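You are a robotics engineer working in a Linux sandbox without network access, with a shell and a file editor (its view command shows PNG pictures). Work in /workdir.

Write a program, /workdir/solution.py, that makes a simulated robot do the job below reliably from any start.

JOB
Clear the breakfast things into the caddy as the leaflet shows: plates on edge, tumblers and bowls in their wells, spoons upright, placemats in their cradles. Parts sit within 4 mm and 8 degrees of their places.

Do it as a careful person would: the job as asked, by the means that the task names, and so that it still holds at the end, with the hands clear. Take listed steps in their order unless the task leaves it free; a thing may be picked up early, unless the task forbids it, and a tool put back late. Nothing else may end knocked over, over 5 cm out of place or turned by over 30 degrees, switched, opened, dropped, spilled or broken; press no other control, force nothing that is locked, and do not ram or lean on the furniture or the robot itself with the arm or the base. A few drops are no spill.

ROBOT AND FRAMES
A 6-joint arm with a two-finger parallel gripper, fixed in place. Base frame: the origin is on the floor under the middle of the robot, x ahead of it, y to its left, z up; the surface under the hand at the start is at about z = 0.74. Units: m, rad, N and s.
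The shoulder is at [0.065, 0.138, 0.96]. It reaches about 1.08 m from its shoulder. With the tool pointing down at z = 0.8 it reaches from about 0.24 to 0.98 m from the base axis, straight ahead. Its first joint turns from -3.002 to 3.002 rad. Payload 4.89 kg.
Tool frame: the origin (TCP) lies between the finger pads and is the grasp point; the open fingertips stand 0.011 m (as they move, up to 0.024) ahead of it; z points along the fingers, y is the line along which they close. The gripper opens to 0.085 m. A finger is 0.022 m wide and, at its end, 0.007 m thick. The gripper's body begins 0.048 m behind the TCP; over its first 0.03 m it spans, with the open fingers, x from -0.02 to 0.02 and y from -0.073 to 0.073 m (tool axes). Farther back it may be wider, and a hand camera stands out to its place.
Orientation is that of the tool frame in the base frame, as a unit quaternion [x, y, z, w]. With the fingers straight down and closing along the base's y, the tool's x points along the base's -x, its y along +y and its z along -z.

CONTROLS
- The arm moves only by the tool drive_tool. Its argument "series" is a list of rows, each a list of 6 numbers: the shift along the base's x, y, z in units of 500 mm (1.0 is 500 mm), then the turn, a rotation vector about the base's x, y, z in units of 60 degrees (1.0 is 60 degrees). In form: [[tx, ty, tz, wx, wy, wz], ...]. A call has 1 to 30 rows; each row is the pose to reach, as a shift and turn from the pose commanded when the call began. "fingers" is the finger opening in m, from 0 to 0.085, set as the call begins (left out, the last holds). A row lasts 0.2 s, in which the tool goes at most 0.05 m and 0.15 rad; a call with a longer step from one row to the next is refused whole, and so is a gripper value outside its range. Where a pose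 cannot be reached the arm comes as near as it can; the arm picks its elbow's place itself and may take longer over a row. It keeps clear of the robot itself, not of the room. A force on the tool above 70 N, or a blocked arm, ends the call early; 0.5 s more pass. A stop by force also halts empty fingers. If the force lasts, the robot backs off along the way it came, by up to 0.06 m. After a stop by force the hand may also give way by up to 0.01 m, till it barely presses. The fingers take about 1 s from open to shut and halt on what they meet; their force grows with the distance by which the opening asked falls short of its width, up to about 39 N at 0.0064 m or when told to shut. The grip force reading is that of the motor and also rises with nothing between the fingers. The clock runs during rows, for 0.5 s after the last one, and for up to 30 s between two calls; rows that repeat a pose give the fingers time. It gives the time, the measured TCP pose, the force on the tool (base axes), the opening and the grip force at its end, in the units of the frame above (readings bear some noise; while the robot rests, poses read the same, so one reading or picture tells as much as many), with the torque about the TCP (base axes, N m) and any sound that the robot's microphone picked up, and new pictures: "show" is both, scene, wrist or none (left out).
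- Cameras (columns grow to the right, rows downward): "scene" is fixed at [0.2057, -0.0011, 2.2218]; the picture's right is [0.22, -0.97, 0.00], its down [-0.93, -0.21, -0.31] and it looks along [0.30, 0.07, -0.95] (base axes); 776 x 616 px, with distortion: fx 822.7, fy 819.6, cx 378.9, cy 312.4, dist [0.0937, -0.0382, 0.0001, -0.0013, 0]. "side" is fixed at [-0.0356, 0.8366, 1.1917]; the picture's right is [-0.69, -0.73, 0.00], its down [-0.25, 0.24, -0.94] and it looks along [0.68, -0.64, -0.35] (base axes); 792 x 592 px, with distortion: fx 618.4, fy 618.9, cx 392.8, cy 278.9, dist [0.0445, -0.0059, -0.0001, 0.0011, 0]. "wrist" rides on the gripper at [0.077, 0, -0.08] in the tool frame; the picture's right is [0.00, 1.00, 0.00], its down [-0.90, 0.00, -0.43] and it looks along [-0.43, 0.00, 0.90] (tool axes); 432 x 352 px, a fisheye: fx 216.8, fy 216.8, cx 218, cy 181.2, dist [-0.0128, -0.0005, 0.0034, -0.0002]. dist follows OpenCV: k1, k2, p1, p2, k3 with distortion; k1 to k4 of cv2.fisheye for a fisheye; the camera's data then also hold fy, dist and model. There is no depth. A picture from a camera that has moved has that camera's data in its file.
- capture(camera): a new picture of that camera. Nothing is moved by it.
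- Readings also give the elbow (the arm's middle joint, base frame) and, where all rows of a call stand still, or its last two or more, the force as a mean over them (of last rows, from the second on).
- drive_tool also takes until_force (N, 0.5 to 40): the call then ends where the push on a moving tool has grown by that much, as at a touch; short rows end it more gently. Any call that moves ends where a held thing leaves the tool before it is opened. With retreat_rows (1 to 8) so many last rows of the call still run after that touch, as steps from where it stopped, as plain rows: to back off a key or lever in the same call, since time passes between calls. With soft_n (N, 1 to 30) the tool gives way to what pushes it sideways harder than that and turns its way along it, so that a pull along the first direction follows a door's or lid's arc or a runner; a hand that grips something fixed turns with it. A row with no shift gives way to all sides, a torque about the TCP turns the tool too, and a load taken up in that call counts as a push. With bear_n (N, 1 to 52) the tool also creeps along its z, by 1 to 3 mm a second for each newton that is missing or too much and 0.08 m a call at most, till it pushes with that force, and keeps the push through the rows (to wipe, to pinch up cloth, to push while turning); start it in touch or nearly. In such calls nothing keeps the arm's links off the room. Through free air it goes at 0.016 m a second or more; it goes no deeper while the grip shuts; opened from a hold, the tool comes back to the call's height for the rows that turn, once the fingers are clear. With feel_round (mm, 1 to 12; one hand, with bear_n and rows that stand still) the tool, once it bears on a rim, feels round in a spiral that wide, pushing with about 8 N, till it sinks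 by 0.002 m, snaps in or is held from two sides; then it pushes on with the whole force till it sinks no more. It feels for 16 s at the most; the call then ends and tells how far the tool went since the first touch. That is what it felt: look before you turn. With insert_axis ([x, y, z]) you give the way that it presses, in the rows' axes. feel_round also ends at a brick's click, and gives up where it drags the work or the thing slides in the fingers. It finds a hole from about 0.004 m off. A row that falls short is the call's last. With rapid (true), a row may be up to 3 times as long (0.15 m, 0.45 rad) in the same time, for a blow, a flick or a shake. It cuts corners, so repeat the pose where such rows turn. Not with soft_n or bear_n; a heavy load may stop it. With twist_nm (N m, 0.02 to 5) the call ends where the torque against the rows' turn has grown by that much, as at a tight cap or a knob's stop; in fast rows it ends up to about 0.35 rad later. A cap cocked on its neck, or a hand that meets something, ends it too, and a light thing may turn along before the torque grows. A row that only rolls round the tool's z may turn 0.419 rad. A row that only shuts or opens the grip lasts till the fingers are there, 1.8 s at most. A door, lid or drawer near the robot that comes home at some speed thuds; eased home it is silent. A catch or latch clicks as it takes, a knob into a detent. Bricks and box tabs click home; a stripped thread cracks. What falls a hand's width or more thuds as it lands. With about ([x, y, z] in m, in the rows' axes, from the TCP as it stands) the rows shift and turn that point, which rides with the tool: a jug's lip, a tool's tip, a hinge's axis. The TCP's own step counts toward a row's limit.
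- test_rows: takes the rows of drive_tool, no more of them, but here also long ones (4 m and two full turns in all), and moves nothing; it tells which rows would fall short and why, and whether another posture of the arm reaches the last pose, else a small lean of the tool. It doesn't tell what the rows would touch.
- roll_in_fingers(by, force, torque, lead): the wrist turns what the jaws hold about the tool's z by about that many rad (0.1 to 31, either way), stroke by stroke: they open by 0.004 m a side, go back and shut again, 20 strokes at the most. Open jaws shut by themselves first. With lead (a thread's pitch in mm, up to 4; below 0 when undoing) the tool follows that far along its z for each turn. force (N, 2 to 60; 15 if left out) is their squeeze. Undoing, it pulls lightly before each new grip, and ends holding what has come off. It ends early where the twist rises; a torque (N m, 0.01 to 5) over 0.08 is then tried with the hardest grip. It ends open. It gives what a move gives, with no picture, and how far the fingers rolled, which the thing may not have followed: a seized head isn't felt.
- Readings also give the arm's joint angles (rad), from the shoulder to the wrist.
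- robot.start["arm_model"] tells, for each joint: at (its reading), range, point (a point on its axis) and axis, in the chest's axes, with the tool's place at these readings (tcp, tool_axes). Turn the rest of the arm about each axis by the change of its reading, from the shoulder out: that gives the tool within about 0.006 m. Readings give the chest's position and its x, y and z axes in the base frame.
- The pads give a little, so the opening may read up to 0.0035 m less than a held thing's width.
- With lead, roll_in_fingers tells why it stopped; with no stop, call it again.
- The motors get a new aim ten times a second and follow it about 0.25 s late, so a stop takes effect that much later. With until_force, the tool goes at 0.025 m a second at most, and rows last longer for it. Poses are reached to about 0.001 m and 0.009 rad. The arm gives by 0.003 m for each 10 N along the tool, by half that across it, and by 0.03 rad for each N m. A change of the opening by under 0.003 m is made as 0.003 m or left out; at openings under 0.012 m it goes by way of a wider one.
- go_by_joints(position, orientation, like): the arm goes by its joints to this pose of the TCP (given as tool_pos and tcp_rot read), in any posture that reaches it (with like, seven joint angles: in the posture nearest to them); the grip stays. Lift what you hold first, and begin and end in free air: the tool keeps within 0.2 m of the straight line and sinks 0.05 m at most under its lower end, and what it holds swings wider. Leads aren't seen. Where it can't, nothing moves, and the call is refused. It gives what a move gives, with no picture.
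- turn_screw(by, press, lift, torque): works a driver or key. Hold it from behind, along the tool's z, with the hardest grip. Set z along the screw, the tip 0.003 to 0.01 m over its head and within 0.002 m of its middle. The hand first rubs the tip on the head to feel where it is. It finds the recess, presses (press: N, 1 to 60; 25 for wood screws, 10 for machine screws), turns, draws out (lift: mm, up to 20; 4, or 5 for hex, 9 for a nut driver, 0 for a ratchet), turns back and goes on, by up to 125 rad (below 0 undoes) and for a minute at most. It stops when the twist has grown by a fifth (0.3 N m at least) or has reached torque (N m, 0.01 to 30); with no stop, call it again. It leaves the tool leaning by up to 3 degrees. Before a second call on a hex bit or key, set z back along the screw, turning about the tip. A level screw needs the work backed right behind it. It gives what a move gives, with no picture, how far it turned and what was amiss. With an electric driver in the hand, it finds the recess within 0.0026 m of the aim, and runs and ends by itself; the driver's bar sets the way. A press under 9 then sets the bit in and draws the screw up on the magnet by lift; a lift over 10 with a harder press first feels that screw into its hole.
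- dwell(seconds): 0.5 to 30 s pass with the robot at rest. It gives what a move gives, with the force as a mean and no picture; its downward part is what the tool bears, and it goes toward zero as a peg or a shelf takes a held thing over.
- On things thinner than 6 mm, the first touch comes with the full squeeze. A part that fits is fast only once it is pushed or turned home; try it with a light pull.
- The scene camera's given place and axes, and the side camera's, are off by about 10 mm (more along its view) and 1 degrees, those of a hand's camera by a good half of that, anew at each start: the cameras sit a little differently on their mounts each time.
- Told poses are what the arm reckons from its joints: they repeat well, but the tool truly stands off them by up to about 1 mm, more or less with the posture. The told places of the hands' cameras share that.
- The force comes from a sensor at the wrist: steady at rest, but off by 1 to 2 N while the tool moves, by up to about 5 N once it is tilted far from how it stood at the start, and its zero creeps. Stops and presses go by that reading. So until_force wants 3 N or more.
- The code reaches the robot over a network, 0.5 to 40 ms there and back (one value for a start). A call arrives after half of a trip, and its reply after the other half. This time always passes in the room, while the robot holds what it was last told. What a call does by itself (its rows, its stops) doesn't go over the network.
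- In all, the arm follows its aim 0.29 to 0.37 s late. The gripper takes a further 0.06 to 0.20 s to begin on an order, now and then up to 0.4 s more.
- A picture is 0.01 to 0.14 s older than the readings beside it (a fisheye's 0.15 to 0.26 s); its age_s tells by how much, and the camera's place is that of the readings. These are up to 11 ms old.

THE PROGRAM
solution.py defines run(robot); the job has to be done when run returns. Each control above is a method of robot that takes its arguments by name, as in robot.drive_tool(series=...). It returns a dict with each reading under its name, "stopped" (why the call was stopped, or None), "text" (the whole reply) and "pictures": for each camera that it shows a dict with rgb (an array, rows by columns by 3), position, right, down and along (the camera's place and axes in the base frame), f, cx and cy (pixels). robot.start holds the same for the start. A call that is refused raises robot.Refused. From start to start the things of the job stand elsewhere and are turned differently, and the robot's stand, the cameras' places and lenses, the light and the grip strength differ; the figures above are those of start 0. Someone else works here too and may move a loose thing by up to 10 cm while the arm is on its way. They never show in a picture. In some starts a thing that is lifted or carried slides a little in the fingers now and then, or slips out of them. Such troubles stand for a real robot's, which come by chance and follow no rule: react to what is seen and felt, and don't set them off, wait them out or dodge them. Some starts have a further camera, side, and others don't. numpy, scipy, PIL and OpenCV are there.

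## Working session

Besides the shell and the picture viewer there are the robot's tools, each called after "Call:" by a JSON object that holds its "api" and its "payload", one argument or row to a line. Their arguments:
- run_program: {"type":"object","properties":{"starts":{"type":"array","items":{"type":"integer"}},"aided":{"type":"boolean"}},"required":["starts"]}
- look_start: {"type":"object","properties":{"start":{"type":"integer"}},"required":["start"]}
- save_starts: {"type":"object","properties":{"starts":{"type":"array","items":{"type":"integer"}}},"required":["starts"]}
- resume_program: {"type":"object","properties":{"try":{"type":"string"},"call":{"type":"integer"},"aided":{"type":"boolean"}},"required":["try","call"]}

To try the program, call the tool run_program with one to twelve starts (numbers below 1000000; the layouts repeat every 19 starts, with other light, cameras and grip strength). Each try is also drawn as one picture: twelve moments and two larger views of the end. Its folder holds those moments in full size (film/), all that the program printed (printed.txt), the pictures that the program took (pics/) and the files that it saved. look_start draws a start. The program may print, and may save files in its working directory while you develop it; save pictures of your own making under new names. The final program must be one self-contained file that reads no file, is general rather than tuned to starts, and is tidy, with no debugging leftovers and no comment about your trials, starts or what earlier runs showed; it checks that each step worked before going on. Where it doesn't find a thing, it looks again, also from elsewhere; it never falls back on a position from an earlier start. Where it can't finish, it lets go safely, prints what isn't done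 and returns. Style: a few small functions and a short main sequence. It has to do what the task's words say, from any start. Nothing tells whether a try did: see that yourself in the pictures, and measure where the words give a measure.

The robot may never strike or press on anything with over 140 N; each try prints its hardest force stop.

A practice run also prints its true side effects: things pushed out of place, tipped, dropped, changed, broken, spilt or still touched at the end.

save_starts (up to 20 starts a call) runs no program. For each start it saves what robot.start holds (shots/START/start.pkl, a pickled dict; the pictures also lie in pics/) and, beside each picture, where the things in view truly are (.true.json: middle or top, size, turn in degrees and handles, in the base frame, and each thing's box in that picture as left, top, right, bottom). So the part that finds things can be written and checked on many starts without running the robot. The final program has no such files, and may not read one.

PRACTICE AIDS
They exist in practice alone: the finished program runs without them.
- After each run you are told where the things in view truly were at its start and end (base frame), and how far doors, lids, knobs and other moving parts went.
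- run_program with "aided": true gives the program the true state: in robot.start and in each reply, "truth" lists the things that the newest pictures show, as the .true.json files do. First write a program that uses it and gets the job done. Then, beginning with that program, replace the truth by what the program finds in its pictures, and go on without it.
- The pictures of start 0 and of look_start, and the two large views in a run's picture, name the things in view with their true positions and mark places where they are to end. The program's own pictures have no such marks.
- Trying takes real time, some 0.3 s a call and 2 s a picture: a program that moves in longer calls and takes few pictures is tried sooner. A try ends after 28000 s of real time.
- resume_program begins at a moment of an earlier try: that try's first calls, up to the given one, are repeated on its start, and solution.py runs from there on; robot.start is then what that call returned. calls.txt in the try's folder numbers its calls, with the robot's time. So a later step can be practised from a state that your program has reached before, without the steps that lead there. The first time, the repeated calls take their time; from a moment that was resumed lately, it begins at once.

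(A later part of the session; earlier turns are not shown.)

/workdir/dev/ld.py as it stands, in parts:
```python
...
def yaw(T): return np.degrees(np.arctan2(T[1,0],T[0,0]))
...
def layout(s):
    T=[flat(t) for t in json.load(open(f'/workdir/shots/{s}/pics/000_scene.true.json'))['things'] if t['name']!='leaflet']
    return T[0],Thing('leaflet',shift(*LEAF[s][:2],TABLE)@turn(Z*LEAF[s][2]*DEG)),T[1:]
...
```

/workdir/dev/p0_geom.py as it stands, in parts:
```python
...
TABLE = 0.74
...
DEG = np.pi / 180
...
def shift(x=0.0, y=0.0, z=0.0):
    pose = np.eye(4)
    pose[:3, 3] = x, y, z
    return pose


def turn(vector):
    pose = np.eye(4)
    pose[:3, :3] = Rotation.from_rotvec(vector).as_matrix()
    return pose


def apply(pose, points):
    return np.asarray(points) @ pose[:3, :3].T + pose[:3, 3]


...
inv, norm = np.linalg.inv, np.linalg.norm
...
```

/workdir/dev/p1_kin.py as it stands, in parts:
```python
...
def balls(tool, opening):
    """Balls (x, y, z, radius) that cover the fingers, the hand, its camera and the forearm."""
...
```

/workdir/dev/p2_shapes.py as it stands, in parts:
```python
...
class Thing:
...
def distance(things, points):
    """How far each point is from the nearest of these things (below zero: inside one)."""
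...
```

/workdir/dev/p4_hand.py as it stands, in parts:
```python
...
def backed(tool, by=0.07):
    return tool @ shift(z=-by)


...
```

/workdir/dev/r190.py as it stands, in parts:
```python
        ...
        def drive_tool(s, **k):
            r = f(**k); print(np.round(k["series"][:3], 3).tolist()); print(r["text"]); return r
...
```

```bash
cd /workdir; cat dev/p3_vision.py; cat dev/harness.py; cat dev/ld.py
```

```text
# ---------------------------------------------------------------- seeing

class View:
    """A picture of the hand camera. `mount` corrects the camera's told place."""

    def __init__(self, picture, opening, mount):
        self.lens, self.opening, self.mount = picture, opening, mount
        self.told = shift(*picture["position"])
        self.told[:3, :3] = np.column_stack([picture["right"], picture["down"], picture["along"]])
        self.rgb = cv2.GaussianBlur(picture["rgb"].astype(np.float32), (0, 0), 0.6) + 8

    @property
    def camera(self):
        return nudge(self.told, self.mount)

    def project(self, points):
        lens, local = self.lens, apply(inv(self.camera), points)
        angle = np.arctan2(norm(local[..., :2], axis=-1), local[..., 2])[..., None]
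        angle = angle * np.polyval([*lens["dist"][::-1], 1], np.minimum(angle, 1.3) ** 2)
        return unit(local[..., :2]) * angle * (lens["f"], lens["fy"]) + (lens["cx"], lens["cy"])

    def shows(self, pixels):
        """Which pixels lie in the picture and off the gripper."""
        across, row = np.abs(pixels[..., 0] - self.lens["cx"]), pixels[..., 1]
        aside = across - 930 * self.opening
        gripper = (aside > -6) & (row > 203 + 130 * self.opening + 0.5 * np.maximum(aside - 25, 0))
        inside = (across < 208) & (np.hypot(across, row - self.lens["cy"]) < 215) & (row > 4) & (row < 325)
        return inside & ~gripper

    def colours(self, pixels):
        pixels = pixels.astype(np.float32)
        return cv2.remap(self.rgb, pixels[..., 0], pixels[..., 1], cv2.INTER_CUBIC, borderMode=cv2.BORDER_REPLICATE)


def slopes(views, grid, tint):
    """The direction in which the tint rises, on a level grid of points, averaged over the views."""
    total, weights = 0, 1e-6
    for view in views:
        pixels, ray = view.project(grid), view.camera[:3, 3] - grid
        weight = (view.shows(pixels) * unit(ray)[..., 2] / (ray ** 2).sum(-1)).clip(0)[..., None]
        level = cv2.GaussianBlur(np.log(np.maximum(view.colours(pixels), 4)) @ tint, (0, 0), 1.0)
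        slope = np.dstack(np.gradient(level))
        slope = np.dstack([slope, -(slope * ray[..., :2]).sum(-1) / np.maximum(ray[..., 2], 0.01)])
        total = total + weight * slope / np.maximum(norm(slope, axis=-1, keepdims=True), 0.07)
        weights = weights + weight
    return (total / weights).astype(np.float32)


def search(views, outline, middle, reach, spins, cell):
    """The poses within reach (along x, y, z) of `middle` in which the outline matches the views
    best, with their scores."""
    border = int(norm(outline[:, :3], axis=1).max() / cell) + 2
    xs, ys, levels = (np.arange(-int(r / cell), int(r / cell) + 1) for r in reach)
    wide = [np.arange(cells[0] - border, cells[-1] + border + 1) for cells in (xs, ys)]
    grid = middle + cell * np.stack(np.meshgrid(*wide, [0], indexing="ij"), -1)[:, :, 0]
    layer = cache(lambda level, *tint: slopes(views, grid + cell * level * Z, np.array(tint)))
    best, which = np.zeros((len(xs), len(ys))), np.zeros((len(xs), len(ys), 2), int)
    for number, spin in enumerate(spins):
        rows = turned(spin, outline).astype(np.float32)
        cells = (np.round(rows[:, :3] / cell).astype(int) + (border, border, 0)).tolist()
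        for level in levels:
            score = -sum(layer(level + k, *row[6:])[i:i + len(xs), j:j + len(ys)] @ row[3:6]
                         for (i, j, k), row in zip(cells, rows)) / len(rows)
            which[score > best], best = (number, level), np.maximum(best, score)
    peaks = map(tuple, np.argwhere((best == cv2.dilate(best, np.ones((9, 9), np.uint8))) & (best > 0)))
    return [(best[i, j], shift(*middle + cell * np.array([xs[i], ys[j], which[i, j, 1]])) @ spins[which[i, j, 0]])
            for i, j in sorted(peaks, key=lambda at: -best[at])[:10]]


def silhouette(aspect, eye):
    """The outline as it is seen from the eye (in the thing's axes), and its direction at each point."""
    outline = OUTLINES[aspect].copy()
    if aspect not in SLENDER:
        return outline, np.cross(Z, outline[:, 3:6])
    outline[:, 1] *= 1 + 0.5 * np.minimum(outline[:, 1] ** 2 / (eye[:2] @ eye[:2]), 0.25)
    outline = turned(turn(Z * np.arctan2(-eye[1], -eye[0])), outline)
    directions = np.cross(unit(eye * (1, 1, 0)), outline[:, 3:6])
    if not aspect.startswith("toppled"):
        return outline, directions
    ends, facing = outline[:, 5] != 0, (eye - outline[:, :3]) * outline[:, 3:6]
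    directions[ends] = np.cross(Z, outline[ends, 3:6])
    hidden = (outline[:, 5] > 0) & (facing[:, :2].sum(1) * facing[:, 2] > 0)  # the rim, inside the silhouette
    return outline[~hidden], directions[~hidden]


def edges(view, thing, reach, screens):
    """Looks across the thing's outline for its edges. Gives their points (in its own axes), the
    pixels found, the normals there, weights, and how many of the points were in sight."""
    outline, directions = silhouette(thing.aspect, apply(inv(thing.pose), view.camera[:3, 3]))
    points, normals = apply(thing.pose, outline[:, :3]), outline[:, 3:6] @ thing.pose[:3, :3].T
    pixels = view.project(points)
    along = unit(view.project(apply(thing.pose, outline[:, :3] + 1e-4 * directions)) - pixels)
    across = along[:, ::-1] * (1, -1)
    across *= np.sign(((view.project(points + 1e-4 * normals) - pixels) * across).sum(1))[:, None]
    sight = points[:, None] + unit(view.camera[:3, 3] - points)[:, None] * np.arange(0.004, 0.16, 0.006)[:, None]
    visible = view.shows(pixels) & (distance(screens, sight).min(1) > -0.001)
    steps = np.arange(-reach - 1, reach + 1.01, 0.25)
    colours = np.mean([view.colours((pixels + k * along)[:, None] + steps[:, None] * across[:, None])
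                       for k in (-1.5, 0, 1.5)], 0)
    level = (colours / colours.mean(1, keepdims=True) * outline[:, None, 6:]).sum(-1)
    drop, steps = level[:, :-6] - level[:, 6:], steps[4:-4]
    before, here, after = drop[:, :-2], drop[:, 1:-1], drop[:, 2:]
    strength = here * ((here >= before) & (here > after)) * np.exp(-0.5 * (steps / reach) ** 2)
    at = np.arange(len(points)), strength.argmax(1)
    offset = steps[at[1]] + 0.125 * (before - after)[at] / np.minimum((before - 2 * here + after)[at], -1e-6)
    good = visible & (strength[at] > 0.06)
    found = pixels + offset[:, None] * across
    return outline[good, :3], found[good], across[good], np.minimum(strength[at][good] / 0.25, 1), visible.sum()


def fit(views, thing, leeway, screens=(), frame=None, reaches=(6, 4, 2.5, 2)):
    """Draws the thing's outline onto the edges in the views. `leeway` is how far it may plausibly
    shift and turn, in the frame (the base's axes at its middle, if none is given); six further
    numbers let the camera's mount be fitted too. Gives the fitted thing, with `share` (how much of
    its visible outline matches) and `sight` (how many whole outlines' worth was visible)."""
    frame = shift(*thing.pose[:3, 3]) if frame is None else frame
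    mount, leeway = views[0].mount, np.array(leeway) + 1e-9
    x = np.r_[np.zeros(6), mount][:len(leeway)] / leeway

    def moved(x):
        mount[:len(x) - 6] = (x * leeway)[6:]
        return Thing(thing.kind, nudge(frame, x * leeway) @ inv(frame) @ thing.pose)

    def misses(x):
        pose = moved(x).pose
        return np.concatenate([((view.project(apply(pose, points)) - pixels) * normals).sum(1)
                               for view, (points, pixels, normals, *_) in zip(views, found)])

    for reach in reaches:
        found = [edges(view, moved(x), reach, screens) for view in views]
        weights = np.concatenate([f[3] for f in found])
        for _ in range(3):
            miss = misses(x)
            slope = np.array([misses(x + step) - miss for step in 1e-3 * np.eye(len(x))]) / 1e-3
            trust = slope * weights ** 2 / (1 + (miss / (reach / 4)) ** 2)
            x = x - np.linalg.solve(trust @ slope.T + np.eye(len(x)), trust @ miss + x)
    fitted, whole = moved(x), len(OUTLINES[thing.aspect])
    fitted.sight = sum(f[-1] for f in found) / whole
    fitted.share = weights[np.abs(misses(x)) < 1.6].sum() / whole / max(fitted.sight, 0.25)
    return fitted


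FLAT, ASKEW = (0.01, 0.01, 0, 0, 0, 0.1), (0.01, 0.01, 0.01, 0.1, 0.1, 0.1)
YAWS = {"caddy": range(0, 360, 3), "leaflet": range(-130, -49, 3), "spoon": range(0, 360, 5),
        "placemat": range(0, 180, 3), "toppled tumbler": range(0, 360, 10), "toppled bowl": range(0, 360, 10)}
TILTS = {"plate": range(0, 91, 10), "tumbler": range(0, 46, 15), "bowl": range(0, 46, 15), "spoon": range(30, 151, 12),
         "placemat": range(69, 91, 7), "toppled tumbler": range(60, 106, 15), "toppled bowl": range(60, 91, 15)}


def sparse(aspect, count):
    return OUTLINES[aspect][::max(1, len(OUTLINES[aspect]) // count)]


def search_table(views, aspect):
    """Poses in which a thing may rest on the table."""
    rest = shift(0.75, 0.05, TABLE) @ RESTING[aspect]
    spins = [turn(Z * yaw * DEG) @ turn(rotvec(rest)) for yaw in YAWS.get(aspect, [0])]
    count, cell = (160, 0.004) if aspect in ("caddy", "leaflet") else (40, 0.003)
    return search(views, sparse(aspect, count), rest[:3, 3], (0.48, 0.8, 0), spins, cell)


def search_askew(views, aspect, near):
    """Poses in which a thing may lie near a point, tilted or on top of something."""
    step = 8 if aspect in ("spoon", "placemat") else 12
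    spins = [turn(Z * yaw * DEG) @ turn(Y * tilt * DEG) for tilt in TILTS[aspect]
             for yaw in np.linspace(0, 360, 1 + int(360 / step * np.sin(tilt * DEG)), endpoint=False)]
    outline = sparse(aspect, 36 if aspect.startswith("toppled") else 24)
    return search(views, outline, np.r_[near[:2], TABLE + 0.06], (0.17, 0.17, 0.05), spins, 0.004)




# ======== development harness
import pickle as _pk, traceback as _tb, time as _tm, sys as _sys
_run = run
_DROP = globals().get('_DROP')
_S = dict(n=0, hand=None, scene=None, tag='', loaded=0)
_KIND={'clearing caddy':'caddy','breakfast plate':'plate','steel curry bowl':'bowl','steel tumbler':'tumbler','breakfast spoon':'spoon','rolled placemat':'placemat','leaflet':'leaflet'}
class _Proxy:
    def __init__(s, robot): s._r = robot; s.start = robot.start; s.Refused = robot.Refused; s.log = []; s.n = 0; s.last = robot.start; s.truth = []
    def __getattr__(s, name):
        f = getattr(s._r, name)
        def call(**k):
            s.n += 1
            r = f(**k)
            if name == 'capture':
                sc = _S['scene']; s.truth = r.get('truth') or []
                s.log.append(dict(n=s.n, pic=r['pictures'][k['camera']], tool_pos=s.last['tool_pos'], tcp_rot=s.last['tcp_rot'], width=s.last['width'], truth=r.get('truth'), mount=_S['hand'].mount.copy(),
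                    known=[(t.kind, t.pose.copy()) for t in sc.besides()] if sc else [], by=_sys._getframe(2).f_code.co_name))
                print('    [pic %d call %d %s]' % (len(s.log) - 1, s.n, s.log[-1]['by']))
            elif 'tool_pos' in r:
                s.last = r
                extra = [l[:70] for l in r['text'].split('\n') if l.split(':')[0] not in ('time_s', 'tool_pos', 'tcp_rot', 'force', 'mean force', 'wrist_torque', 'width', 'grasp_force', 'stops so far', 'joint angles', 'elbow', "joints allow a turn about the tool's z of", 'chest position', 'chest axes')]
                if extra: print('    [call %d] %s F=%s w=%s' % (s.n, ' | '.join(extra), r['force'], r['width']))
            return r
        return call
def _wrap(owner, name, after):
    f = getattr(owner, name) if owner else globals()[name]
    def g(*a, **k):
        r = f(*a, **k); after(r, *a, **k); return r
    if owner: setattr(owner, name, g)
    else: globals()[name] = g
_wrap(Hand, '__init__', lambda r, s, *a: _S.update(hand=s))
_wrap(Scene, '__init__', lambda r, s, *a: _S.update(scene=s))
def _err(t):
    d = [np.array(u['centre']) - t.pose[:3, 3] for u in _S['p'].truth if _KIND[u['name']] == t.kind]
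    if t.kind == 'caddy': d = [e * (1, 1, 0) for e in d]
    return (1000 * min(d, key=norm)).round(1) if d else ''
def _fitted(r, views, thing, *a, **k):
    by = _sys._getframe(2).f_code.co_name
    if by == '<genexpr>': return
    if by == 'candidates' or r.sight < 0.4 and by == 'confirm' and _sys._getframe(3).f_code.co_name == 'check': return
    if by == 'confirm': by = _sys._getframe(3).f_code.co_name
    print('  fit %s %s n%d share %.2f sight %.2f moved %s %.1fdeg err %s' % (by, r.kind, len(views), r.share, r.sight, (1000 * (r.pose - thing.pose)[:3, 3]).round(1), norm(rotvec(r.pose @ inv(thing.pose))) / DEG, _err(r)))
_wrap(None, 'fit', _fitted); _wrap(None, 'refit', _fitted)
_cand = Scene.candidates
def _cand2(s, views, kind):
    c = sorted(_cand(s, views, kind), key=lambda g: -g[0])
    print('  cand', kind, ' '.join('%.2f(%.2f s%.1f %s t%d)' % (q, t.share, t.sight, t.pose[:3, 3].round(3), np.arccos(np.clip(t.pose[2, 2], -1, 1)) / DEG) for q, t in c[:5]))
    return c
Scene.candidates = _cand2
_wrap(Hand, 'feel', lambda r, s, *a, **k: print('  feel short %.1f' % (1000 * r), _sys._getframe(2).f_code.co_name) if r > .0015 else 0)
_tr = transfer
def transfer(hand, scene, thing, spin, opening, grip, goal):
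    print('== %s from %s to %s opening %.3f  t=%.0f cpu=%.0f' % (thing.kind, thing.pose[:3, 3].round(3), goal[:3, 3].round(3), opening, _S['p'].last['time_s'], _tm.process_time()))
    _tr(hand, scene, thing, spin, opening, grip, goal)
    print('  misfit %.2f' % min(scene.misfit(thing, p) for p in PLACES[thing.kind]), (1000 * min((((thing.pose - scene.seat(thing.kind, p))[:3, 3] @ scene.caddy.pose[:3, :3]) for p in PLACES[thing.kind]), key=norm)).round(1))
_trav = Hand.travel
def _travel(s, goal, things, load=None):
    if load is not None and _DROP:
        _S['loaded'] += 1
        rng = np.random.default_rng(int(1e6 * abs(s.mount[0])) + _S['loaded'])
        if load.kind in _DROP and _S.get(load.kind, 0) < _TIMES and rng.random() < .7:
            path = route(s.pose, goal, s.opening, things, load, s.area)
            ks = [k for k in range(2, 24) if apply(path[k], load.surface())[:, 2].min() > TABLE + _ABOVE]
            if len(ks) > 3:
                _S[load.kind] = _S.get(load.kind, 0) + 1
                k = int(rng.choice(ks))
                s.move(*path[:k], pace=0.02)
                print('  DROP', load.kind, 'at', k, apply(inv(_S['scene'].caddy.pose), (s.pose @ load.pose)[:3, 3]).round(3))
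                s.follow([path[k]], 0.005, fingers=min(s.opening + .02, .085)); s.move(backed(s.pose, .03))
                raise Setback('test drop')
    _trav(s, goal, things, load)
Hand.travel = _travel
def run(robot):
    np.set_printoptions(suppress=True, linewidth=200)
    p = _S['p'] = _Proxy(robot)
    out = _sys.stdout; _sys.stdout = open('trace.txt', 'w', buffering=1)
    try: _run(p)
    except Exception: _tb.print_exc(file=_sys.stdout); print('CRASH', file=out)
    finally:
        print('END t=%.0f cpu=%.0f' % (p.last['time_s'], _tm.process_time()))
        _sys.stdout.close(); _sys.stdout = out
        for l in open('trace.txt'):
            if l.startswith(('Look', 'Not')): _S.setdefault('said', []).append(l[:90].strip())
        import collections; print(dict(collections.Counter(_S.get('said', []))))
        _pk.dump(p.log, open('log.pkl', 'wb'))
_wrap(None, 'check_rack', lambda r, hand, scene: print('  gauged', [(1000 * min((((t.pose - scene.seat('plate', p))[:3, 3] @ scene.caddy.pose[:3, :3]) for p in PLACES['plate']), key=norm)).round(1) for t in scene.of('plate') if t.aspect == 'racked']))
import pickle,glob,re,time,os,json
for f in os.environ.get('PARTS','p0_geom p1_kin p2_shapes p3_vision p4_hand p5_plan p6_job').split(): exec(open(f'/workdir/dev/{f}.py').read())
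np.set_printoptions(precision=2,suppress=True,linewidth=170)
KIND={'clearing caddy':'caddy','breakfast plate':'plate','steel curry bowl':'bowl','steel tumbler':'tumbler','breakfast spoon':'spoon','rolled placemat':'placemat','leaflet':'leaflet'}
def yaw(T): return np.degrees(np.arctan2(T[1,0],T[0,0]))
def bgr(pic,k=1): return cv2.resize((255*(pic['rgb'][:,:,::-1]/255)**.75).astype(np.uint8),None,fx=k,fy=k,interpolation=cv2.INTER_CUBIC)
def draw(v,thing,k=2,im=None,col=(0,255,0)):
    if im is None: im=bgr(v.lens,k)
    for u in v.project(apply(thing.pose,OUTLINES[thing.aspect][:,:3])):
        if np.abs(u).max()<2000: cv2.circle(im,tuple(((u+.5)*k*8-4).round().astype(int)),6,col,-1,cv2.LINE_AA,3)
    return im
def mont(ims,n):
    ims=list(ims)
    while len(ims)%n: ims.append(np.zeros_like(ims[0]))
    return np.vstack([np.hstack(ims[i:i+n]) for i in range(0,len(ims),n)])
LEAF={0:(.998,.002,-85),1:(.979,-.137,-86),2:(1.003,-.209,-95),3:(1.103,-.152,-85),4:(1.057,-.067,-86),5:(.931,-.026,-86),6:(1.054,-.19,-90),7:(.941,-.077,-99),8:(.891,-.156,-93),9:(.862,-.247,-91),11:(.884,-.047,-99),12:(1.023,.01,-98),13:(1.1,-.105,-93),15:(.999,-.131,-90),17:(.945,-.053,-88),14:(.98,.014,-94),10:(.98,-.09,-88),16:(.95,-.078,-87),18:(.95,0,-93)}
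def flat(t): return Thing(KIND[t['name']],shift(*t['centre'][:2],TABLE)@turn(Z*t['yaw']*DEG)@RESTING[KIND[t['name']]])
def layout(s):
    T=[flat(t) for t in json.load(open(f'/workdir/shots/{s}/pics/000_scene.true.json'))['things'] if t['name']!='leaflet']
    return T[0],Thing('leaflet',shift(*LEAF[s][:2],TABLE)@turn(Z*LEAF[s][2]*DEG)),T[1:]
def load(run): return pickle.load(open(f'/workdir/runs/{run}/log.pkl','rb'))
def view(e,mount=None): return View(e['pic'],e['width'],e['mount'].copy() if mount is None else mount)
def tool(e): return shift(*e['tool_pos'])@turn(Rotation.from_quat(e['tcp_rot']).as_rotvec())
```

View /workdir/runs/042_start146/film.png

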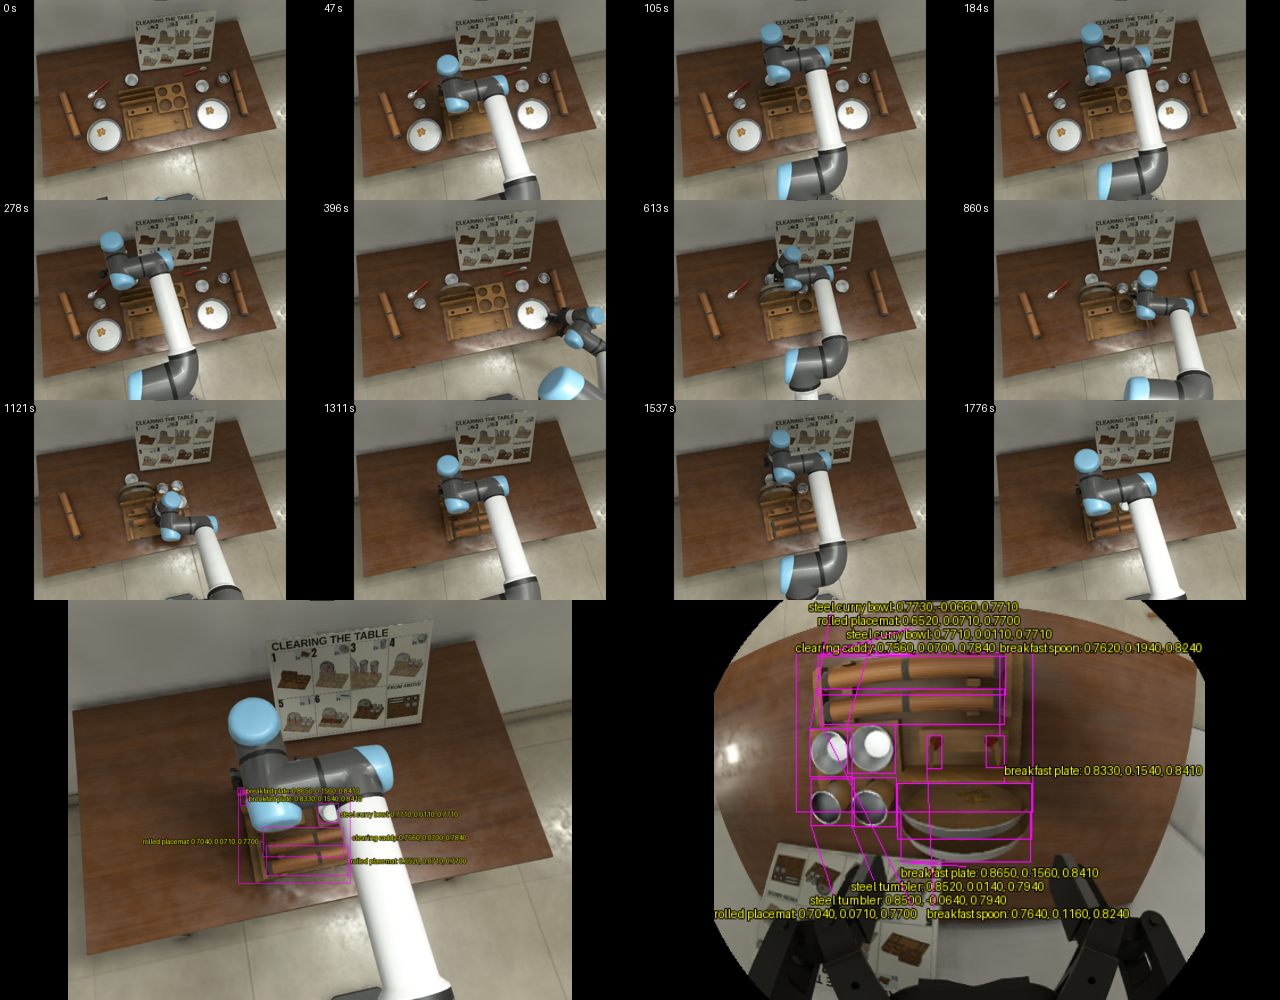

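```bash
cd /workdir; ls runs/042_start146/film; ls runs/042_start146/pics | grep png | tr '\n' ' ' | head -c 1500; python3 -c "
import cv2,numpy as np
ims=[cv2.resize(cv2.imread(f'runs/042_start146/pics/{n:03d}_wrist.png'),None,fx=1.5,fy=1.5) for n in (30,37,48,56)] if 0 else None
"; cat runs/042_start146/pics/030_wrist.json
```

```text
00_0s.png
01_47s.png
02_105s.png
03_184s.png
04_278s.png
05_396s.png
06_613s.png
07_860s.png
08_1121s.png
09_1311s.png
10_1537s.png
11_1776s.png
000_scene.png 000_side.png 000_wrist.png 003_wrist.png 005_wrist.png 008_wrist.png 010_wrist.png 013_wrist.png 015_wrist.png 018_wrist.png 020_wrist.png 023_wrist.png 025_wrist.png 028_wrist.png 030_wrist.png 037_wrist.png 046_wrist.png 049_wrist.png 051_wrist.png 054_wrist.png 060_wrist.png 071_wrist.png 073_wrist.png 076_wrist.png 078_wrist.png 084_wrist.png 094_wrist.png 096_wrist.png 098_wrist.png 101_wrist.png 107_wrist.png 116_wrist.png 119_wrist.png 121_wrist.png 123_wrist.png 129_wrist.png 134_wrist.png 138_wrist.png 146_wrist.png 149_wrist.png 151_wrist.png 156_wrist.png 161_wrist.png 166_wrist.png 170_wrist.png 172_wrist.png 174_wrist.png 176_wrist.png 181_wrist.png 187_wrist.png 190_wrist.png 198_wrist.png 201_wrist.png 203_wrist.png 208_wrist.png 214_wrist.png 216_wrist.png 219_wrist.png 221_wrist.png 223_wrist.png 225_wrist.png 227_wrist.png 229_wrist.png 233_wrist.png 239_wrist.png 242_wrist.png 247_wrist.png 254_wrist.png 256_wrist.png 258_wrist.png 260_wrist.png 263_wrist.png 265_wrist.png 269_wrist.png 274_wrist.png 278_wrist.png 283_wrist.png 288_wrist.png 297_wrist.png 299_wrist.png 301_wrist.png 303_wrist.png 305_wrist.png 307_wrist.png 313_wrist.png 321_wrist.png 323_wrist.png 326_wrist.png 328_wrist.png 330_wrist.png 332_wrist.png 337_wrist.png 346_wrist.png 348_wrist.png 350_wrist.png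 352_wrist.png 354_wrist.png 356_wrist.png 362_wrist.png 370_wrist.png 372_wrist.png 374_wrist.png 377_wrist.png 379_wrist.png 381_wrist.png 386_wrist.png 391_wrist.png 393{"position": [0.7001, 0.1553, 1.0556], "right": [0.004, 1.0, 0.002], "down": [0.8991, -0.0046, 0.4378], "along": [0.4378, -0.0, -0.8991], "f": 216.8, "cx": 218.0, "cy": 181.2, "fy": 216.8, "dist": [-0.0128, -0.0005, 0.0034, -0.0002], "model": "fisheye", "age_s": 0.2}
```

```bash
cd /workdir; cat > solution.py <<'EOF'
def run(robot):
    print(robot.start["text"])
    for t in robot.start.get("truth") or []: print(t)
    for c in ("wrist","side","scene"):
        r=robot.capture(camera=c)
    for t in r.get("truth") or []: print(t)
    r=robot.drive_tool(series=[[0]*6]*4,fingers=0,show="both")
    print(r["text"])
    for t in r.get("truth") or []: print(t)
    robot.capture(camera="side")
EOF
```

```text
(no output)
```

Call:
{"api": "resume_program", "payload": {
  "try": "042_start146",
  "call": 31,
  "aided": true
}}

```text
start 146: the program ran to its end; ended at 85 s after 5 calls; force stops 0; side effects: cl bowl0 is still touched; picture: runs/043_start146/film.png
truly, at the start (base frame, m): clearing caddy middle [0.758, 0.07, 0.784], turned -90.0 degrees; breakfast plate middle [0.681, 0.365, 0.75], turned -5.0 degrees; steel curry bowl middle [0.958, 0.169, 0.759], turned 167.0 degrees; steel tumbler middle [0.838, 0.352, 0.782], turned -114.0 degrees; breakfast spoon middle [0.95, 0.364, 0.746], turned 123.0 degrees; rolled placemat middle [0.831, 0.529, 0.757], turned 12.0 degrees; breakfast plate middle [0.675, -0.235, 0.75], turned -20.0 degrees; steel curry bowl middle [0.841, -0.213, 0.759], turned -91.0 degrees; steel tumbler middle [0.846, -0.325, 0.782], turned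 -91.0 degrees; breakfast spoon middle [0.949, -0.204, 0.746], turned -84.0 degrees; rolled placemat middle [0.769, -0.406, 0.757], turned -2.0 degrees
truly, at the end (base frame, m): clearing caddy middle [0.757, 0.07, 0.784], turned -90.0 degrees; breakfast plate middle [0.681, 0.365, 0.75], turned -5.0 degrees; steel curry bowl middle [0.958, 0.169, 0.759], turned 167.0 degrees; steel tumbler middle [0.838, 0.352, 0.782], turned -114.0 degrees; breakfast spoon middle [0.95, 0.364, 0.746], turned 123.0 degrees; rolled placemat middle [0.831, 0.529, 0.757], turned 12.0 degrees; breakfast plate middle [0.675, -0.235, 0.75], turned -20.0 degrees; steel curry bowl middle [0.841, -0.213, 0.759], turned -91.0 degrees; steel tumbler middle [0.846, -0.325, 0.782], turned -91.0 degrees; breakfast spoon middle [0.949, -0.204, 0.746], turned -84.0 degrees; rolled placemat middle [0.769, -0.406, 0.757], turned -2.0 degrees; leaflet middle [1.1, -0.105, 0.873], turned -93.0 degrees
36, 0.756]}
{'name': 'rolled placemat', 'centre': [0.769, -0.406, 0.757], 'size': [0.28, 0.036, 0.036], 'yaw': -2.0, 'tilt': 15, 'foot_top_z': [0.735, 0.779]}
{'name': 'leaflet', 'centre': [1.1, -0.105, 0.873], 'size': [0.42, 0.193, 0.265], 'yaw': -93.0, 'tilt': 0, 'foot_top_z': [0.74, 1.005]}
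time_s: 85.1
tool_pos: [0.9569, 0.1717, 0.7907]
tcp_rot: [0.529, 0.842, -0.057, 0.087]
force: [-1.3, -0.4, -0.1]
mean force: [-1.44, -0.25, -0.08]
wrist_torque: [0.02, -0.21, 0.03]
width: 0.072
grasp_force: 22.5
joint angles: [0.094, 1.272, 0.0, 0.464, 1.806, 1.766, 1.208]
elbow: [0.4641, 0.0451, 1.0849]
joints allow a turn about the tool's z of: [1.745, -4.189]
chest position: [-0.0001, -0.0002, 0.96]
chest axes: [[1.0, 0.0, 0.0], [0.0, 1.0, 0.0], [0.0, 0.0, 1.0]]
{'name': 'clearing caddy', 'centre': [0.757, 0.07, 0.784], 'size': [0.36, 0.265, 0.088], 'yaw': -90.0, 'tilt': 0, 'foot_top_z': [0.74, 0.828]}
{'name': 'breakfast plate', 'centre': [0.681, 0.365, 0.75], 'size': [0.18, 0.18, 0.02], 'yaw': -5.0, 'tilt': 0, 'foot_top_z': [0.74, 0.76]}
{'name': 'steel curry bowl', 'centre': [0.958, 0.169, 0.759], 'size': [0.074, 0.072, 0.038], 'yaw': 167.0, 'tilt': 0, 'foot_top_z': [0.74, 0.778]}
{'name': 'steel tumbler', 'centre': [0.838, 0.352, 0.782], 'size': [0.058, 0.057, 0.085], 'yaw': -114.0, 'tilt': 0, 'foot_top_z': [0.74, 0.825]}
{'name': 'breakfast spoon', 'centre': [0.95, 0.364, 0.746], 'size': [0.145, 0.027, 0.012], 'yaw': 123.0, 'tilt': 18, 'foot_top_z': [0.736, 0.756]}
{'name': 'rolled placemat', 'centre': [0.831, 0.529, 0.757], 'size': [0.28, 0.036, 0.036], 'yaw': 12.0, 'tilt': 15, 'foot_top_z': [0.735, 0.779]}
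{'name': 'breakfast plate', 'centre': [0.675, -0.235, 0.75], 'size': [0.18, 0.18, 0.02], 'yaw': -20.0, 'tilt': 0, 'foot_top_z': [0.74, 0.76]}
{'name': 'steel curry bowl', 'centre': [0.841, -0.213, 0.759], 'size': [0.074, 0.072, 0.038], 'yaw': -91.0, 'tilt': 0, 'foot_top_z': [0.74, 0.778]}
{'name': 'steel tumbler', 'centre': [0.846, -0.325, 0.782], 'size': [0.058, 0.057, 0.085], 'yaw': -91.0, 'tilt': 0, 'foot_top_z': [0.74, 0.825]}
{'name': 'breakfast spoon', 'centre': [0.949, -0.204, 0.746], 'size': [0.145, 0.027, 0.012], 'yaw': -84.0, 'tilt': 18, 'foot_top_z': [0.736, 0.756]}
{'name': 'rolled placemat', 'centre': [0.769, -0.406, 0.757], 'size': [0.28, 0.036, 0.036], 'yaw': -2.0, 'tilt': 15, 'foot_top_z': [0.735, 0.779]}
{'name': 'leaflet', 'centre': [1.1, -0.105, 0.873], 'size': [0.42, 0.193, 0.265], 'yaw': -93.0, 'tilt': 0, 'foot_top_z': [0.74, 1.005]}
```

```bash
cd /workdir; cp old/solution_041.py solution.py; head -24 runs/043_start146/printed.txt | cut -c1-200; ls runs/043_start146/pics | tail -30
```

```text
time_s: 83.2
tool_pos: [0.9566, 0.1715, 0.7903]
tcp_rot: [0.529, 0.842, -0.058, 0.086]
force: [-1.2, -0.3, -0.3]
wrist_torque: [0.01, -0.19, 0.02]
width: 0.0851
grasp_force: 0.0
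joint angles: [0.094, 1.274, 0.0, 0.461, 1.801, 1.766, 1.208]
elbow: [0.4641, 0.0449, 1.0839]
joints allow a turn about the tool's z of: [1.745, -4.189]
chest position: [-0.0001, -0.0002, 0.96]
chest axes: [[1.0, 0.0, 0.0], [0.0, 1.0, 0.0], [0.0, 0.0, 1.0]]
stopped in row 19: the force on the tool changed by as much as was asked; the commanded pose now lies on the row's line, as far along as the tool got
{'name': 'clearing caddy', 'centre': [0.757, 0.07, 0.784], 'size': [0.36, 0.265, 0.088], 'yaw': -90.0, 'tilt': 0, 'foot_top_z': [0.74, 0.828]}
{'name': 'breakfast plate', 'centre': [0.681, 0.365, 0.75], 'size': [0.18, 0.18, 0.02], 'yaw': -5.0, 'tilt': 0, 'foot_top_z': [0.74, 0.76]}
{'name': 'steel curry bowl', 'centre': [0.958, 0.169, 0.759], 'size': [0.074, 0.072, 0.038], 'yaw': 167.0, 'tilt': 0, 'foot_top_z': [0.74, 0.778]}
{'name': 'steel tumbler', 'centre': [0.838, 0.352, 0.782], 'size': [0.058, 0.057, 0.085], 'yaw': -114.0, 'tilt': 0, 'foot_top_z': [0.74, 0.825]}
{'name': 'breakfast spoon', 'centre': [0.95, 0.364, 0.746], 'size': [0.145, 0.027, 0.012], 'yaw': 123.0, 'tilt': 18, 'foot_top_z': [0.736, 0.756]}
{'name': 'rolled placemat', 'centre': [0.831, 0.529, 0.757], 'size': [0.28, 0.036, 0.036], 'yaw': 12.0, 'tilt': 15, 'foot_top_z': [0.735, 0.779]}
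{'name': 'breakfast plate', 'centre': [0.675, -0.235, 0.75], 'size': [0.18, 0.18, 0.02], 'yaw': -20.0, 'tilt': 0, 'foot_top_z': [0.74, 0.76]}
{'name': 'steel curry bowl', 'centre': [0.841, -0.213, 0.759], 'size': [0.074, 0.072, 0.038], 'yaw': -91.0, 'tilt': 0, 'foot_top_z': [0.74, 0.778]}
{'name': 'steel tumbler', 'centre': [0.846, -0.325, 0.782], 'size': [0.058, 0.057, 0.085], 'yaw': -91.0, 'tilt': 0, 'foot_top_z': [0.74, 0.825]}
{'name': 'breakfast spoon', 'centre': [0.949, -0.204, 0.746], 'size': [0.145, 0.027, 0.012], 'yaw': -84.0, 'tilt': 18, 'foot_top_z': [0.736, 0.756]}
{'name': 'rolled placemat', 'centre': [0.769, -0.406, 0.757], 'size': [0.28, 0.036, 0.036], 'yaw': -2.0, 'tilt': 15, 'foot_top_z': [0.735, 0.779]}
042_wrist.json
042_wrist.png
043_side.json
043_side.png
044_scene.json
044_scene.png
045_scene.json
045_scene.png
045_wrist.json
045_wrist.png
046_side.json
046_side.png
```

```bash
cd /workdir; python3 -c "
import cv2,numpy as np
a=cv2.imread('runs/043_start146/pics/043_side.png');b=cv2.imread('runs/043_start146/pics/042_wrist.png');c=cv2.imread('runs/043_start146/pics/044_scene.png')
g=lambda im:(255*(im/255)**.7).astype(np.uint8)
a=cv2.resize(g(a),None,fx=1.3,fy=1.3); b=cv2.resize(g(b),None,fx=1.8,fy=1.8)
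H=max(a.shape[0],b.shape[0]);o=np.zeros((H,a.shape[1]+b.shape[1],3),np.uint8);o[:a.shape[0],:a.shape[1]]=a;o[:b.shape[0],a.shape[1]:]=b
cv2.imwrite('v/a146.png',o)"
```

```text
(no output)
```

View /workdir/v/a146.png

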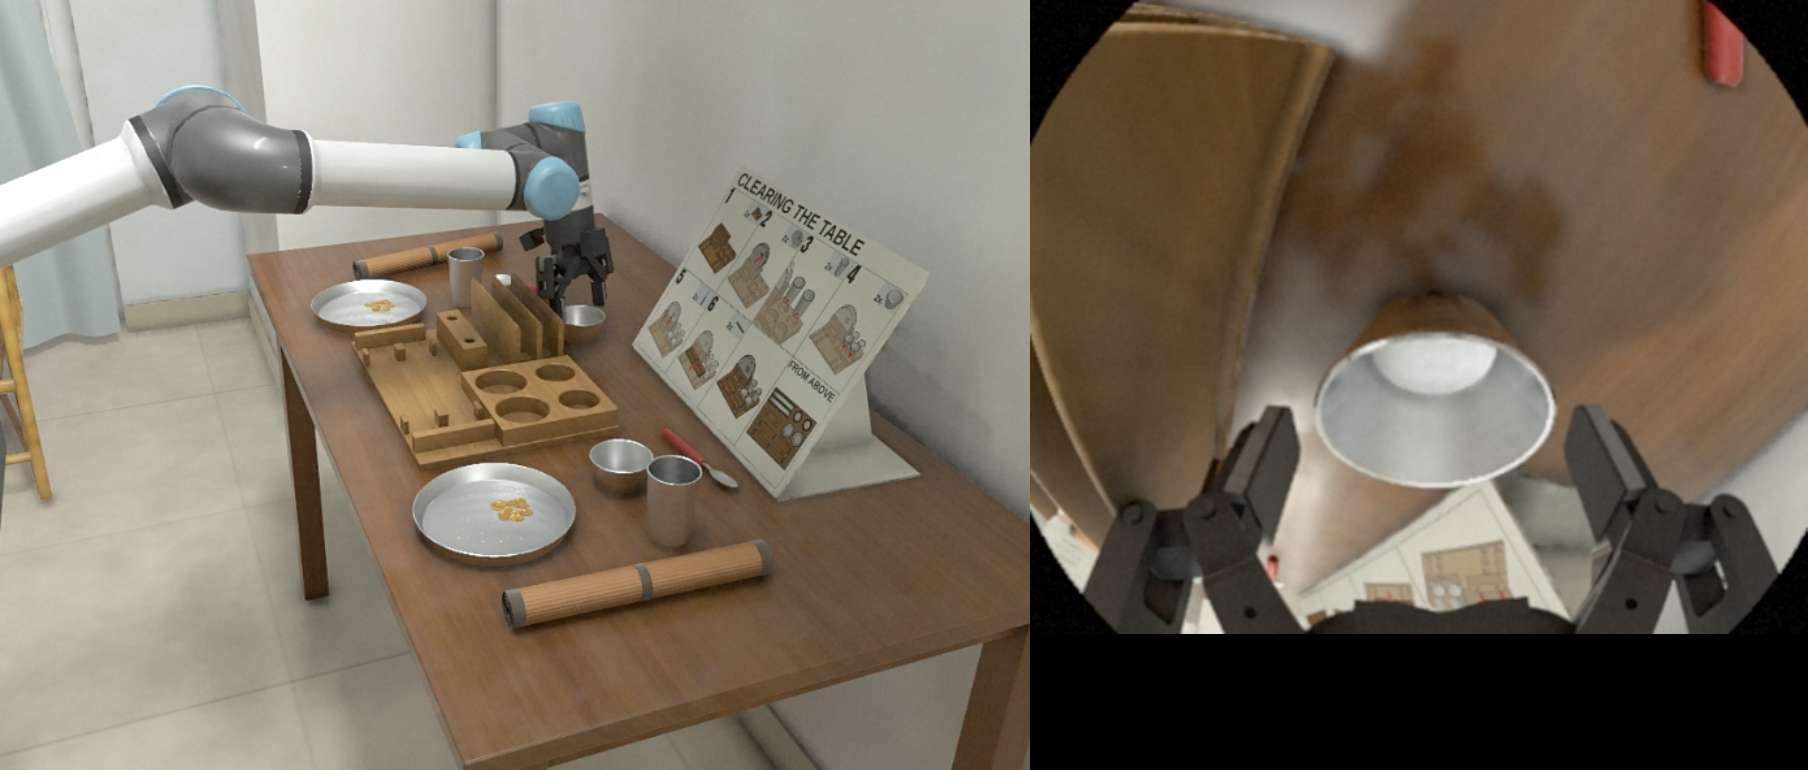

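```bash
cd /workdir/dev; cat > k146.py <<'EOF'
exec(open('ld.py').read())
np.set_printoptions(precision=4)
caddy,leaf,things=layout(13)
print(caddy.pose[:3,3],yaw(caddy.pose))
caddy=Thing('caddy',shift(.758,.07,TABLE)@turn(Z*-90*DEG))
T=shift(0.9566,0.1715,0.7903)@turn(Rotation.from_quat([0.529,0.842,-0.058,0.086]).as_rotvec())
print(T)
for by in (0,0.002,-0.008):
    B=balls(backed(T,by),.085)
    g=distance([caddy],B[:,:3])-B[:,3]
    for i in np.argsort(g)[:3]: print(by,i,apply(inv(backed(T,by)),B[i,:3]),B[i,3],round(g[i],4), apply(inv(caddy.pose),B[i,:3]))
# rack top back edge in tool frame
E=apply(inv(T)@caddy.pose,[(x,.126,.088) for x in np.arange(-.16,-.03,.01)])
print(E)
EOF
python3 k146.py; grep -o '"name": "clearing caddy"[^}]*}' ../shots/13/pics/000_scene.true.json | head -c 600
```

```text
[0.758 0.07  0.74 ] -89.99999999999999
[[-0.4253  0.9012  0.0835  0.9566]
 [ 0.8812  0.4333 -0.1887  0.1715]
 [-0.2063 -0.0067 -0.9785  0.7903]
 [ 0.      0.      0.      1.    ]]
0 10 [ 0.     -0.0565 -0.0352] 0.017 0.0017 [-0.0837  0.1447  0.0851]
0 12 [ 0.     -0.0505 -0.035 ] 0.019 0.0052 [-0.0862  0.1502  0.0849]
0 11 [ 0.     -0.0542 -0.0662] 0.019 0.014 [-0.0905  0.1442  0.1155]
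0.002 10 [ 0.     -0.0565 -0.0352] 0.017 0.0016 [-0.084   0.1446  0.0871]
0.002 12 [ 0.     -0.0505 -0.035 ] 0.019 0.005 [-0.0866  0.15    0.0868]
0.002 11 [ 0.     -0.0542 -0.0662] 0.019 0.0155 [-0.0909  0.144   0.1174]
-0.008 10 [ 0.     -0.0565 -0.0352] 0.017 0.0024 [-0.0822  0.1454  0.0773]
-0.008 12 [ 0.     -0.0505 -0.035 ] 0.019 0.0058 [-0.0847  0.1508  0.0771]
-0.008 11 [ 0.     -0.0542 -0.0663] 0.019 0.0082 [-0.089   0.1449  0.1077]
[[ 0.0747 -0.0403 -0.054 ]
 [ 0.0658 -0.0447 -0.0521]
 [ 0.057  -0.049  -0.0502]
 [ 0.0482 -0.0533 -0.0483]
 [ 0.0394 -0.0577 -0.0464]
 [ 0.0306 -0.062  -0.0446]
 [ 0.0218 -0.0663 -0.0427]
 [ 0.013  -0.0707 -0.0408]
 [ 0.0042 -0.075  -0.0389]
 [-0.0047 -0.0793 -0.037 ]
 [-0.0135 -0.0837 -0.0351]
 [-0.0223 -0.088  -0.0332]
 [-0.0311 -0.0923 -0.0313]]
"name": "clearing caddy", "centre": [0.758, 0.07, 0.784], "size": [0.36, 0.265, 0.088], "yaw": -90.0, "tilt": 0, "foot_top_z": [0.74, 0.828], "box": [273, 242, 508, 417]}
```

```bash
cd /workdir/dev; cat t2.py; cat ed.py; nproc; cat build.sh; cat ck.py ck2.py
```

```text
exec(open('/workdir/dev/ld.py').read())
import sys
def desc(plan,t):
    spin,op,grip,goal=plan; T=t.pose@spin@grip
    if t.kind=='spoon':
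        g=LYING@grip; return 'l%d r%d s%d'%(np.degrees(np.arcsin(g[0,2]/np.hypot(g[0,2],g[2,2]))),np.degrees(np.arcsin(g[2,1])),np.degrees(norm(rotvec(spin))))
    return 'l%d'%round(np.degrees(np.arccos(np.clip(-T[2,2],-1,1))))+('n' if op<WIDE[t.kind] else '')
class H: pass
def gauge_plates(*a): return True
for s in map(int,sys.argv[1:]):
    caddy,leaf,things=layout(s); o=f'{s}: '; hand=H(); hand.area=footprint(things+[caddy,leaf]); T0=time.time()
    sc=Scene(caddy,leaf); sc.things=things
    def transfer(hand,scene,t,spin,op,grip,goal):
        global o
        oth=scene.besides(t); g=min(clearance(balls(backed(t.pose@spin@grip,b),op),oth) for b in (0,.02,.045,.07)); g2=clearance(balls(shift(z=.005)@goal@grip,NARROW[t.kind]),oth)
        fetch=goal[2,3]<TABLE+RESTING[t.kind][2,3]+.002
        o+=' %s%s[%s%s]'%('F' if fetch else '',t.kind[:2] if t.kind!='placemat' else 'ma',desc((spin,op,grip,goal),t),' g%d/%d'%(min(g,.099)*1000,min(g2,.099)*1000) if min(g,g2)<.006 else '')
        if os.environ.get('ROUTE'):
            ld=Thing(t.kind,inv(grip)); p=route(shift(z=.011)@t.pose@spin@grip,shift(z=HOVER[t.kind])@goal@grip,WIDTH[t.kind],oth,ld,hand.area)
            if p is None: o+='NOROUTE'
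        t.pose=goal@PLATE_LEAN if t.kind=='plate' else goal
    def square(hand,scene,sp,seat): sp.pose=seat
    fetch_awkward(hand,sc); o+=' |'
    for kind,pl in sc.unfilled(1):
        for _ in range(4):
            if fill(hand,sc,kind,pl,1): break
    print(o,'UNFILLED' if sc.unfilled(1) else '','%.0fs'%(time.time()-T0),flush=True)
def sub(f,*pairs):
    s=open(f).read()
    for a,b in pairs:
        assert a in s,(f,a)
        s=s.replace(a,b)
    open(f,'w').write(s)
def cut(f,start,end,new):
    s=open(f).read(); a=s.index(start); b=s.index(end,a) if end else len(s)
    open(f,'w').write(s[:a]+new+s[b:])
def anywhere(*pairs):
    import glob
    for a,b in pairs:
        hits=[f for f in sorted(glob.glob('/workdir/dev/p[0-6]_*.py')) if a in open(f).read()]
        assert len(hits)==1,(hits,a)
        sub(hits[0],(a,b))
2
#!/bin/bash
cd /workdir/dev; cat p0_geom.py p1_kin.py p2_shapes.py p3_vision.py p4_hand.py p5_plan.py p6_job.py $@ > ../solution.py; python3 -c "import ast;ast.parse(open('../solution.py').read())"
# end lines (pasted) -> offsets in the caddy's axes, mm; the caddy's turn is told in whole degrees, so it is refined within +-0.5
exec(open('/workdir/dev/ld.py').read())
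import sys
for l in open(sys.argv[1]):
    if not l.strip(): continue
    T=[(KIND[n.strip()],np.array(eval(c)),float(y)) for n,c,y in re.findall(r'([a-z ]+) middle (\[.*?\]), turned (\S+) deg',l)]
    def offs(dy):
        C=shift(*T[0][1][:2],TABLE)@turn(Z*(T[0][2]+dy)*DEG)
        return [(k,1000*min((apply(inv(C),c)-p[:3,3] for kk,c,_ in T if kk==k),key=norm)) for k in ORDER for p in PLACES[k]]
    dy=min(np.linspace(-.5,.5,11),key=lambda dy:sum((d[0]**2 if k=='plate' else d@d) for k,d in offs(dy)))
    print(l.split()[0],'%.1f'%dy,' '.join('%s %.1f'%(k[:3] if k!='placemat' else 'mat',norm(d)) for k,d in offs(dy)),'| plates',[d.round(1).tolist() for k,d in offs(dy)[:2]])
exec(open('/workdir/dev/ld.py').read())
import sys
np.set_printoptions(suppress=True,linewidth=220)
rows=[]
for f in sys.argv[1:]:
  for l in open(f):
    if not l.strip(): continue
    T=[(KIND[n.strip()],np.array(eval(c)),float(y)) for n,c,y in re.findall(r'([a-z ]+) middle (\[.*?\]), turned (\S+) deg',l)]
    def offs(dy):
        C=shift(*T[0][1][:2],TABLE)@turn(Z*(T[0][2]+dy)*DEG)
        return [(k,1000*min((apply(inv(C),c)-p[:3,3] for kk,c,_ in T if kk==k),key=norm)) for k in ORDER for p in PLACES[k]]
    dy=min(np.linspace(-.5,.5,11),key=lambda dy:sum((d[0]**2 if k=='plate' else d@d) for k,d in offs(dy)))
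    o=np.array([d for k,d in offs(dy)]); rows.append(o)
    s=int(l.split()[0].strip(':'))
    print(s,'L%2d'%(s%19),'%4.1f'%dy,'y',o[:,1].round(1),'x',o[:,0].round(1))
rows=np.array(rows); print('mean y',rows[:,:,1].mean(0).round(2),'sd',rows[:,:,1].std(0).round(2)); print('mean x',rows[:,:,0].mean(0).round(2),'sd',rows[:,:,0].std(0).round(2))
```

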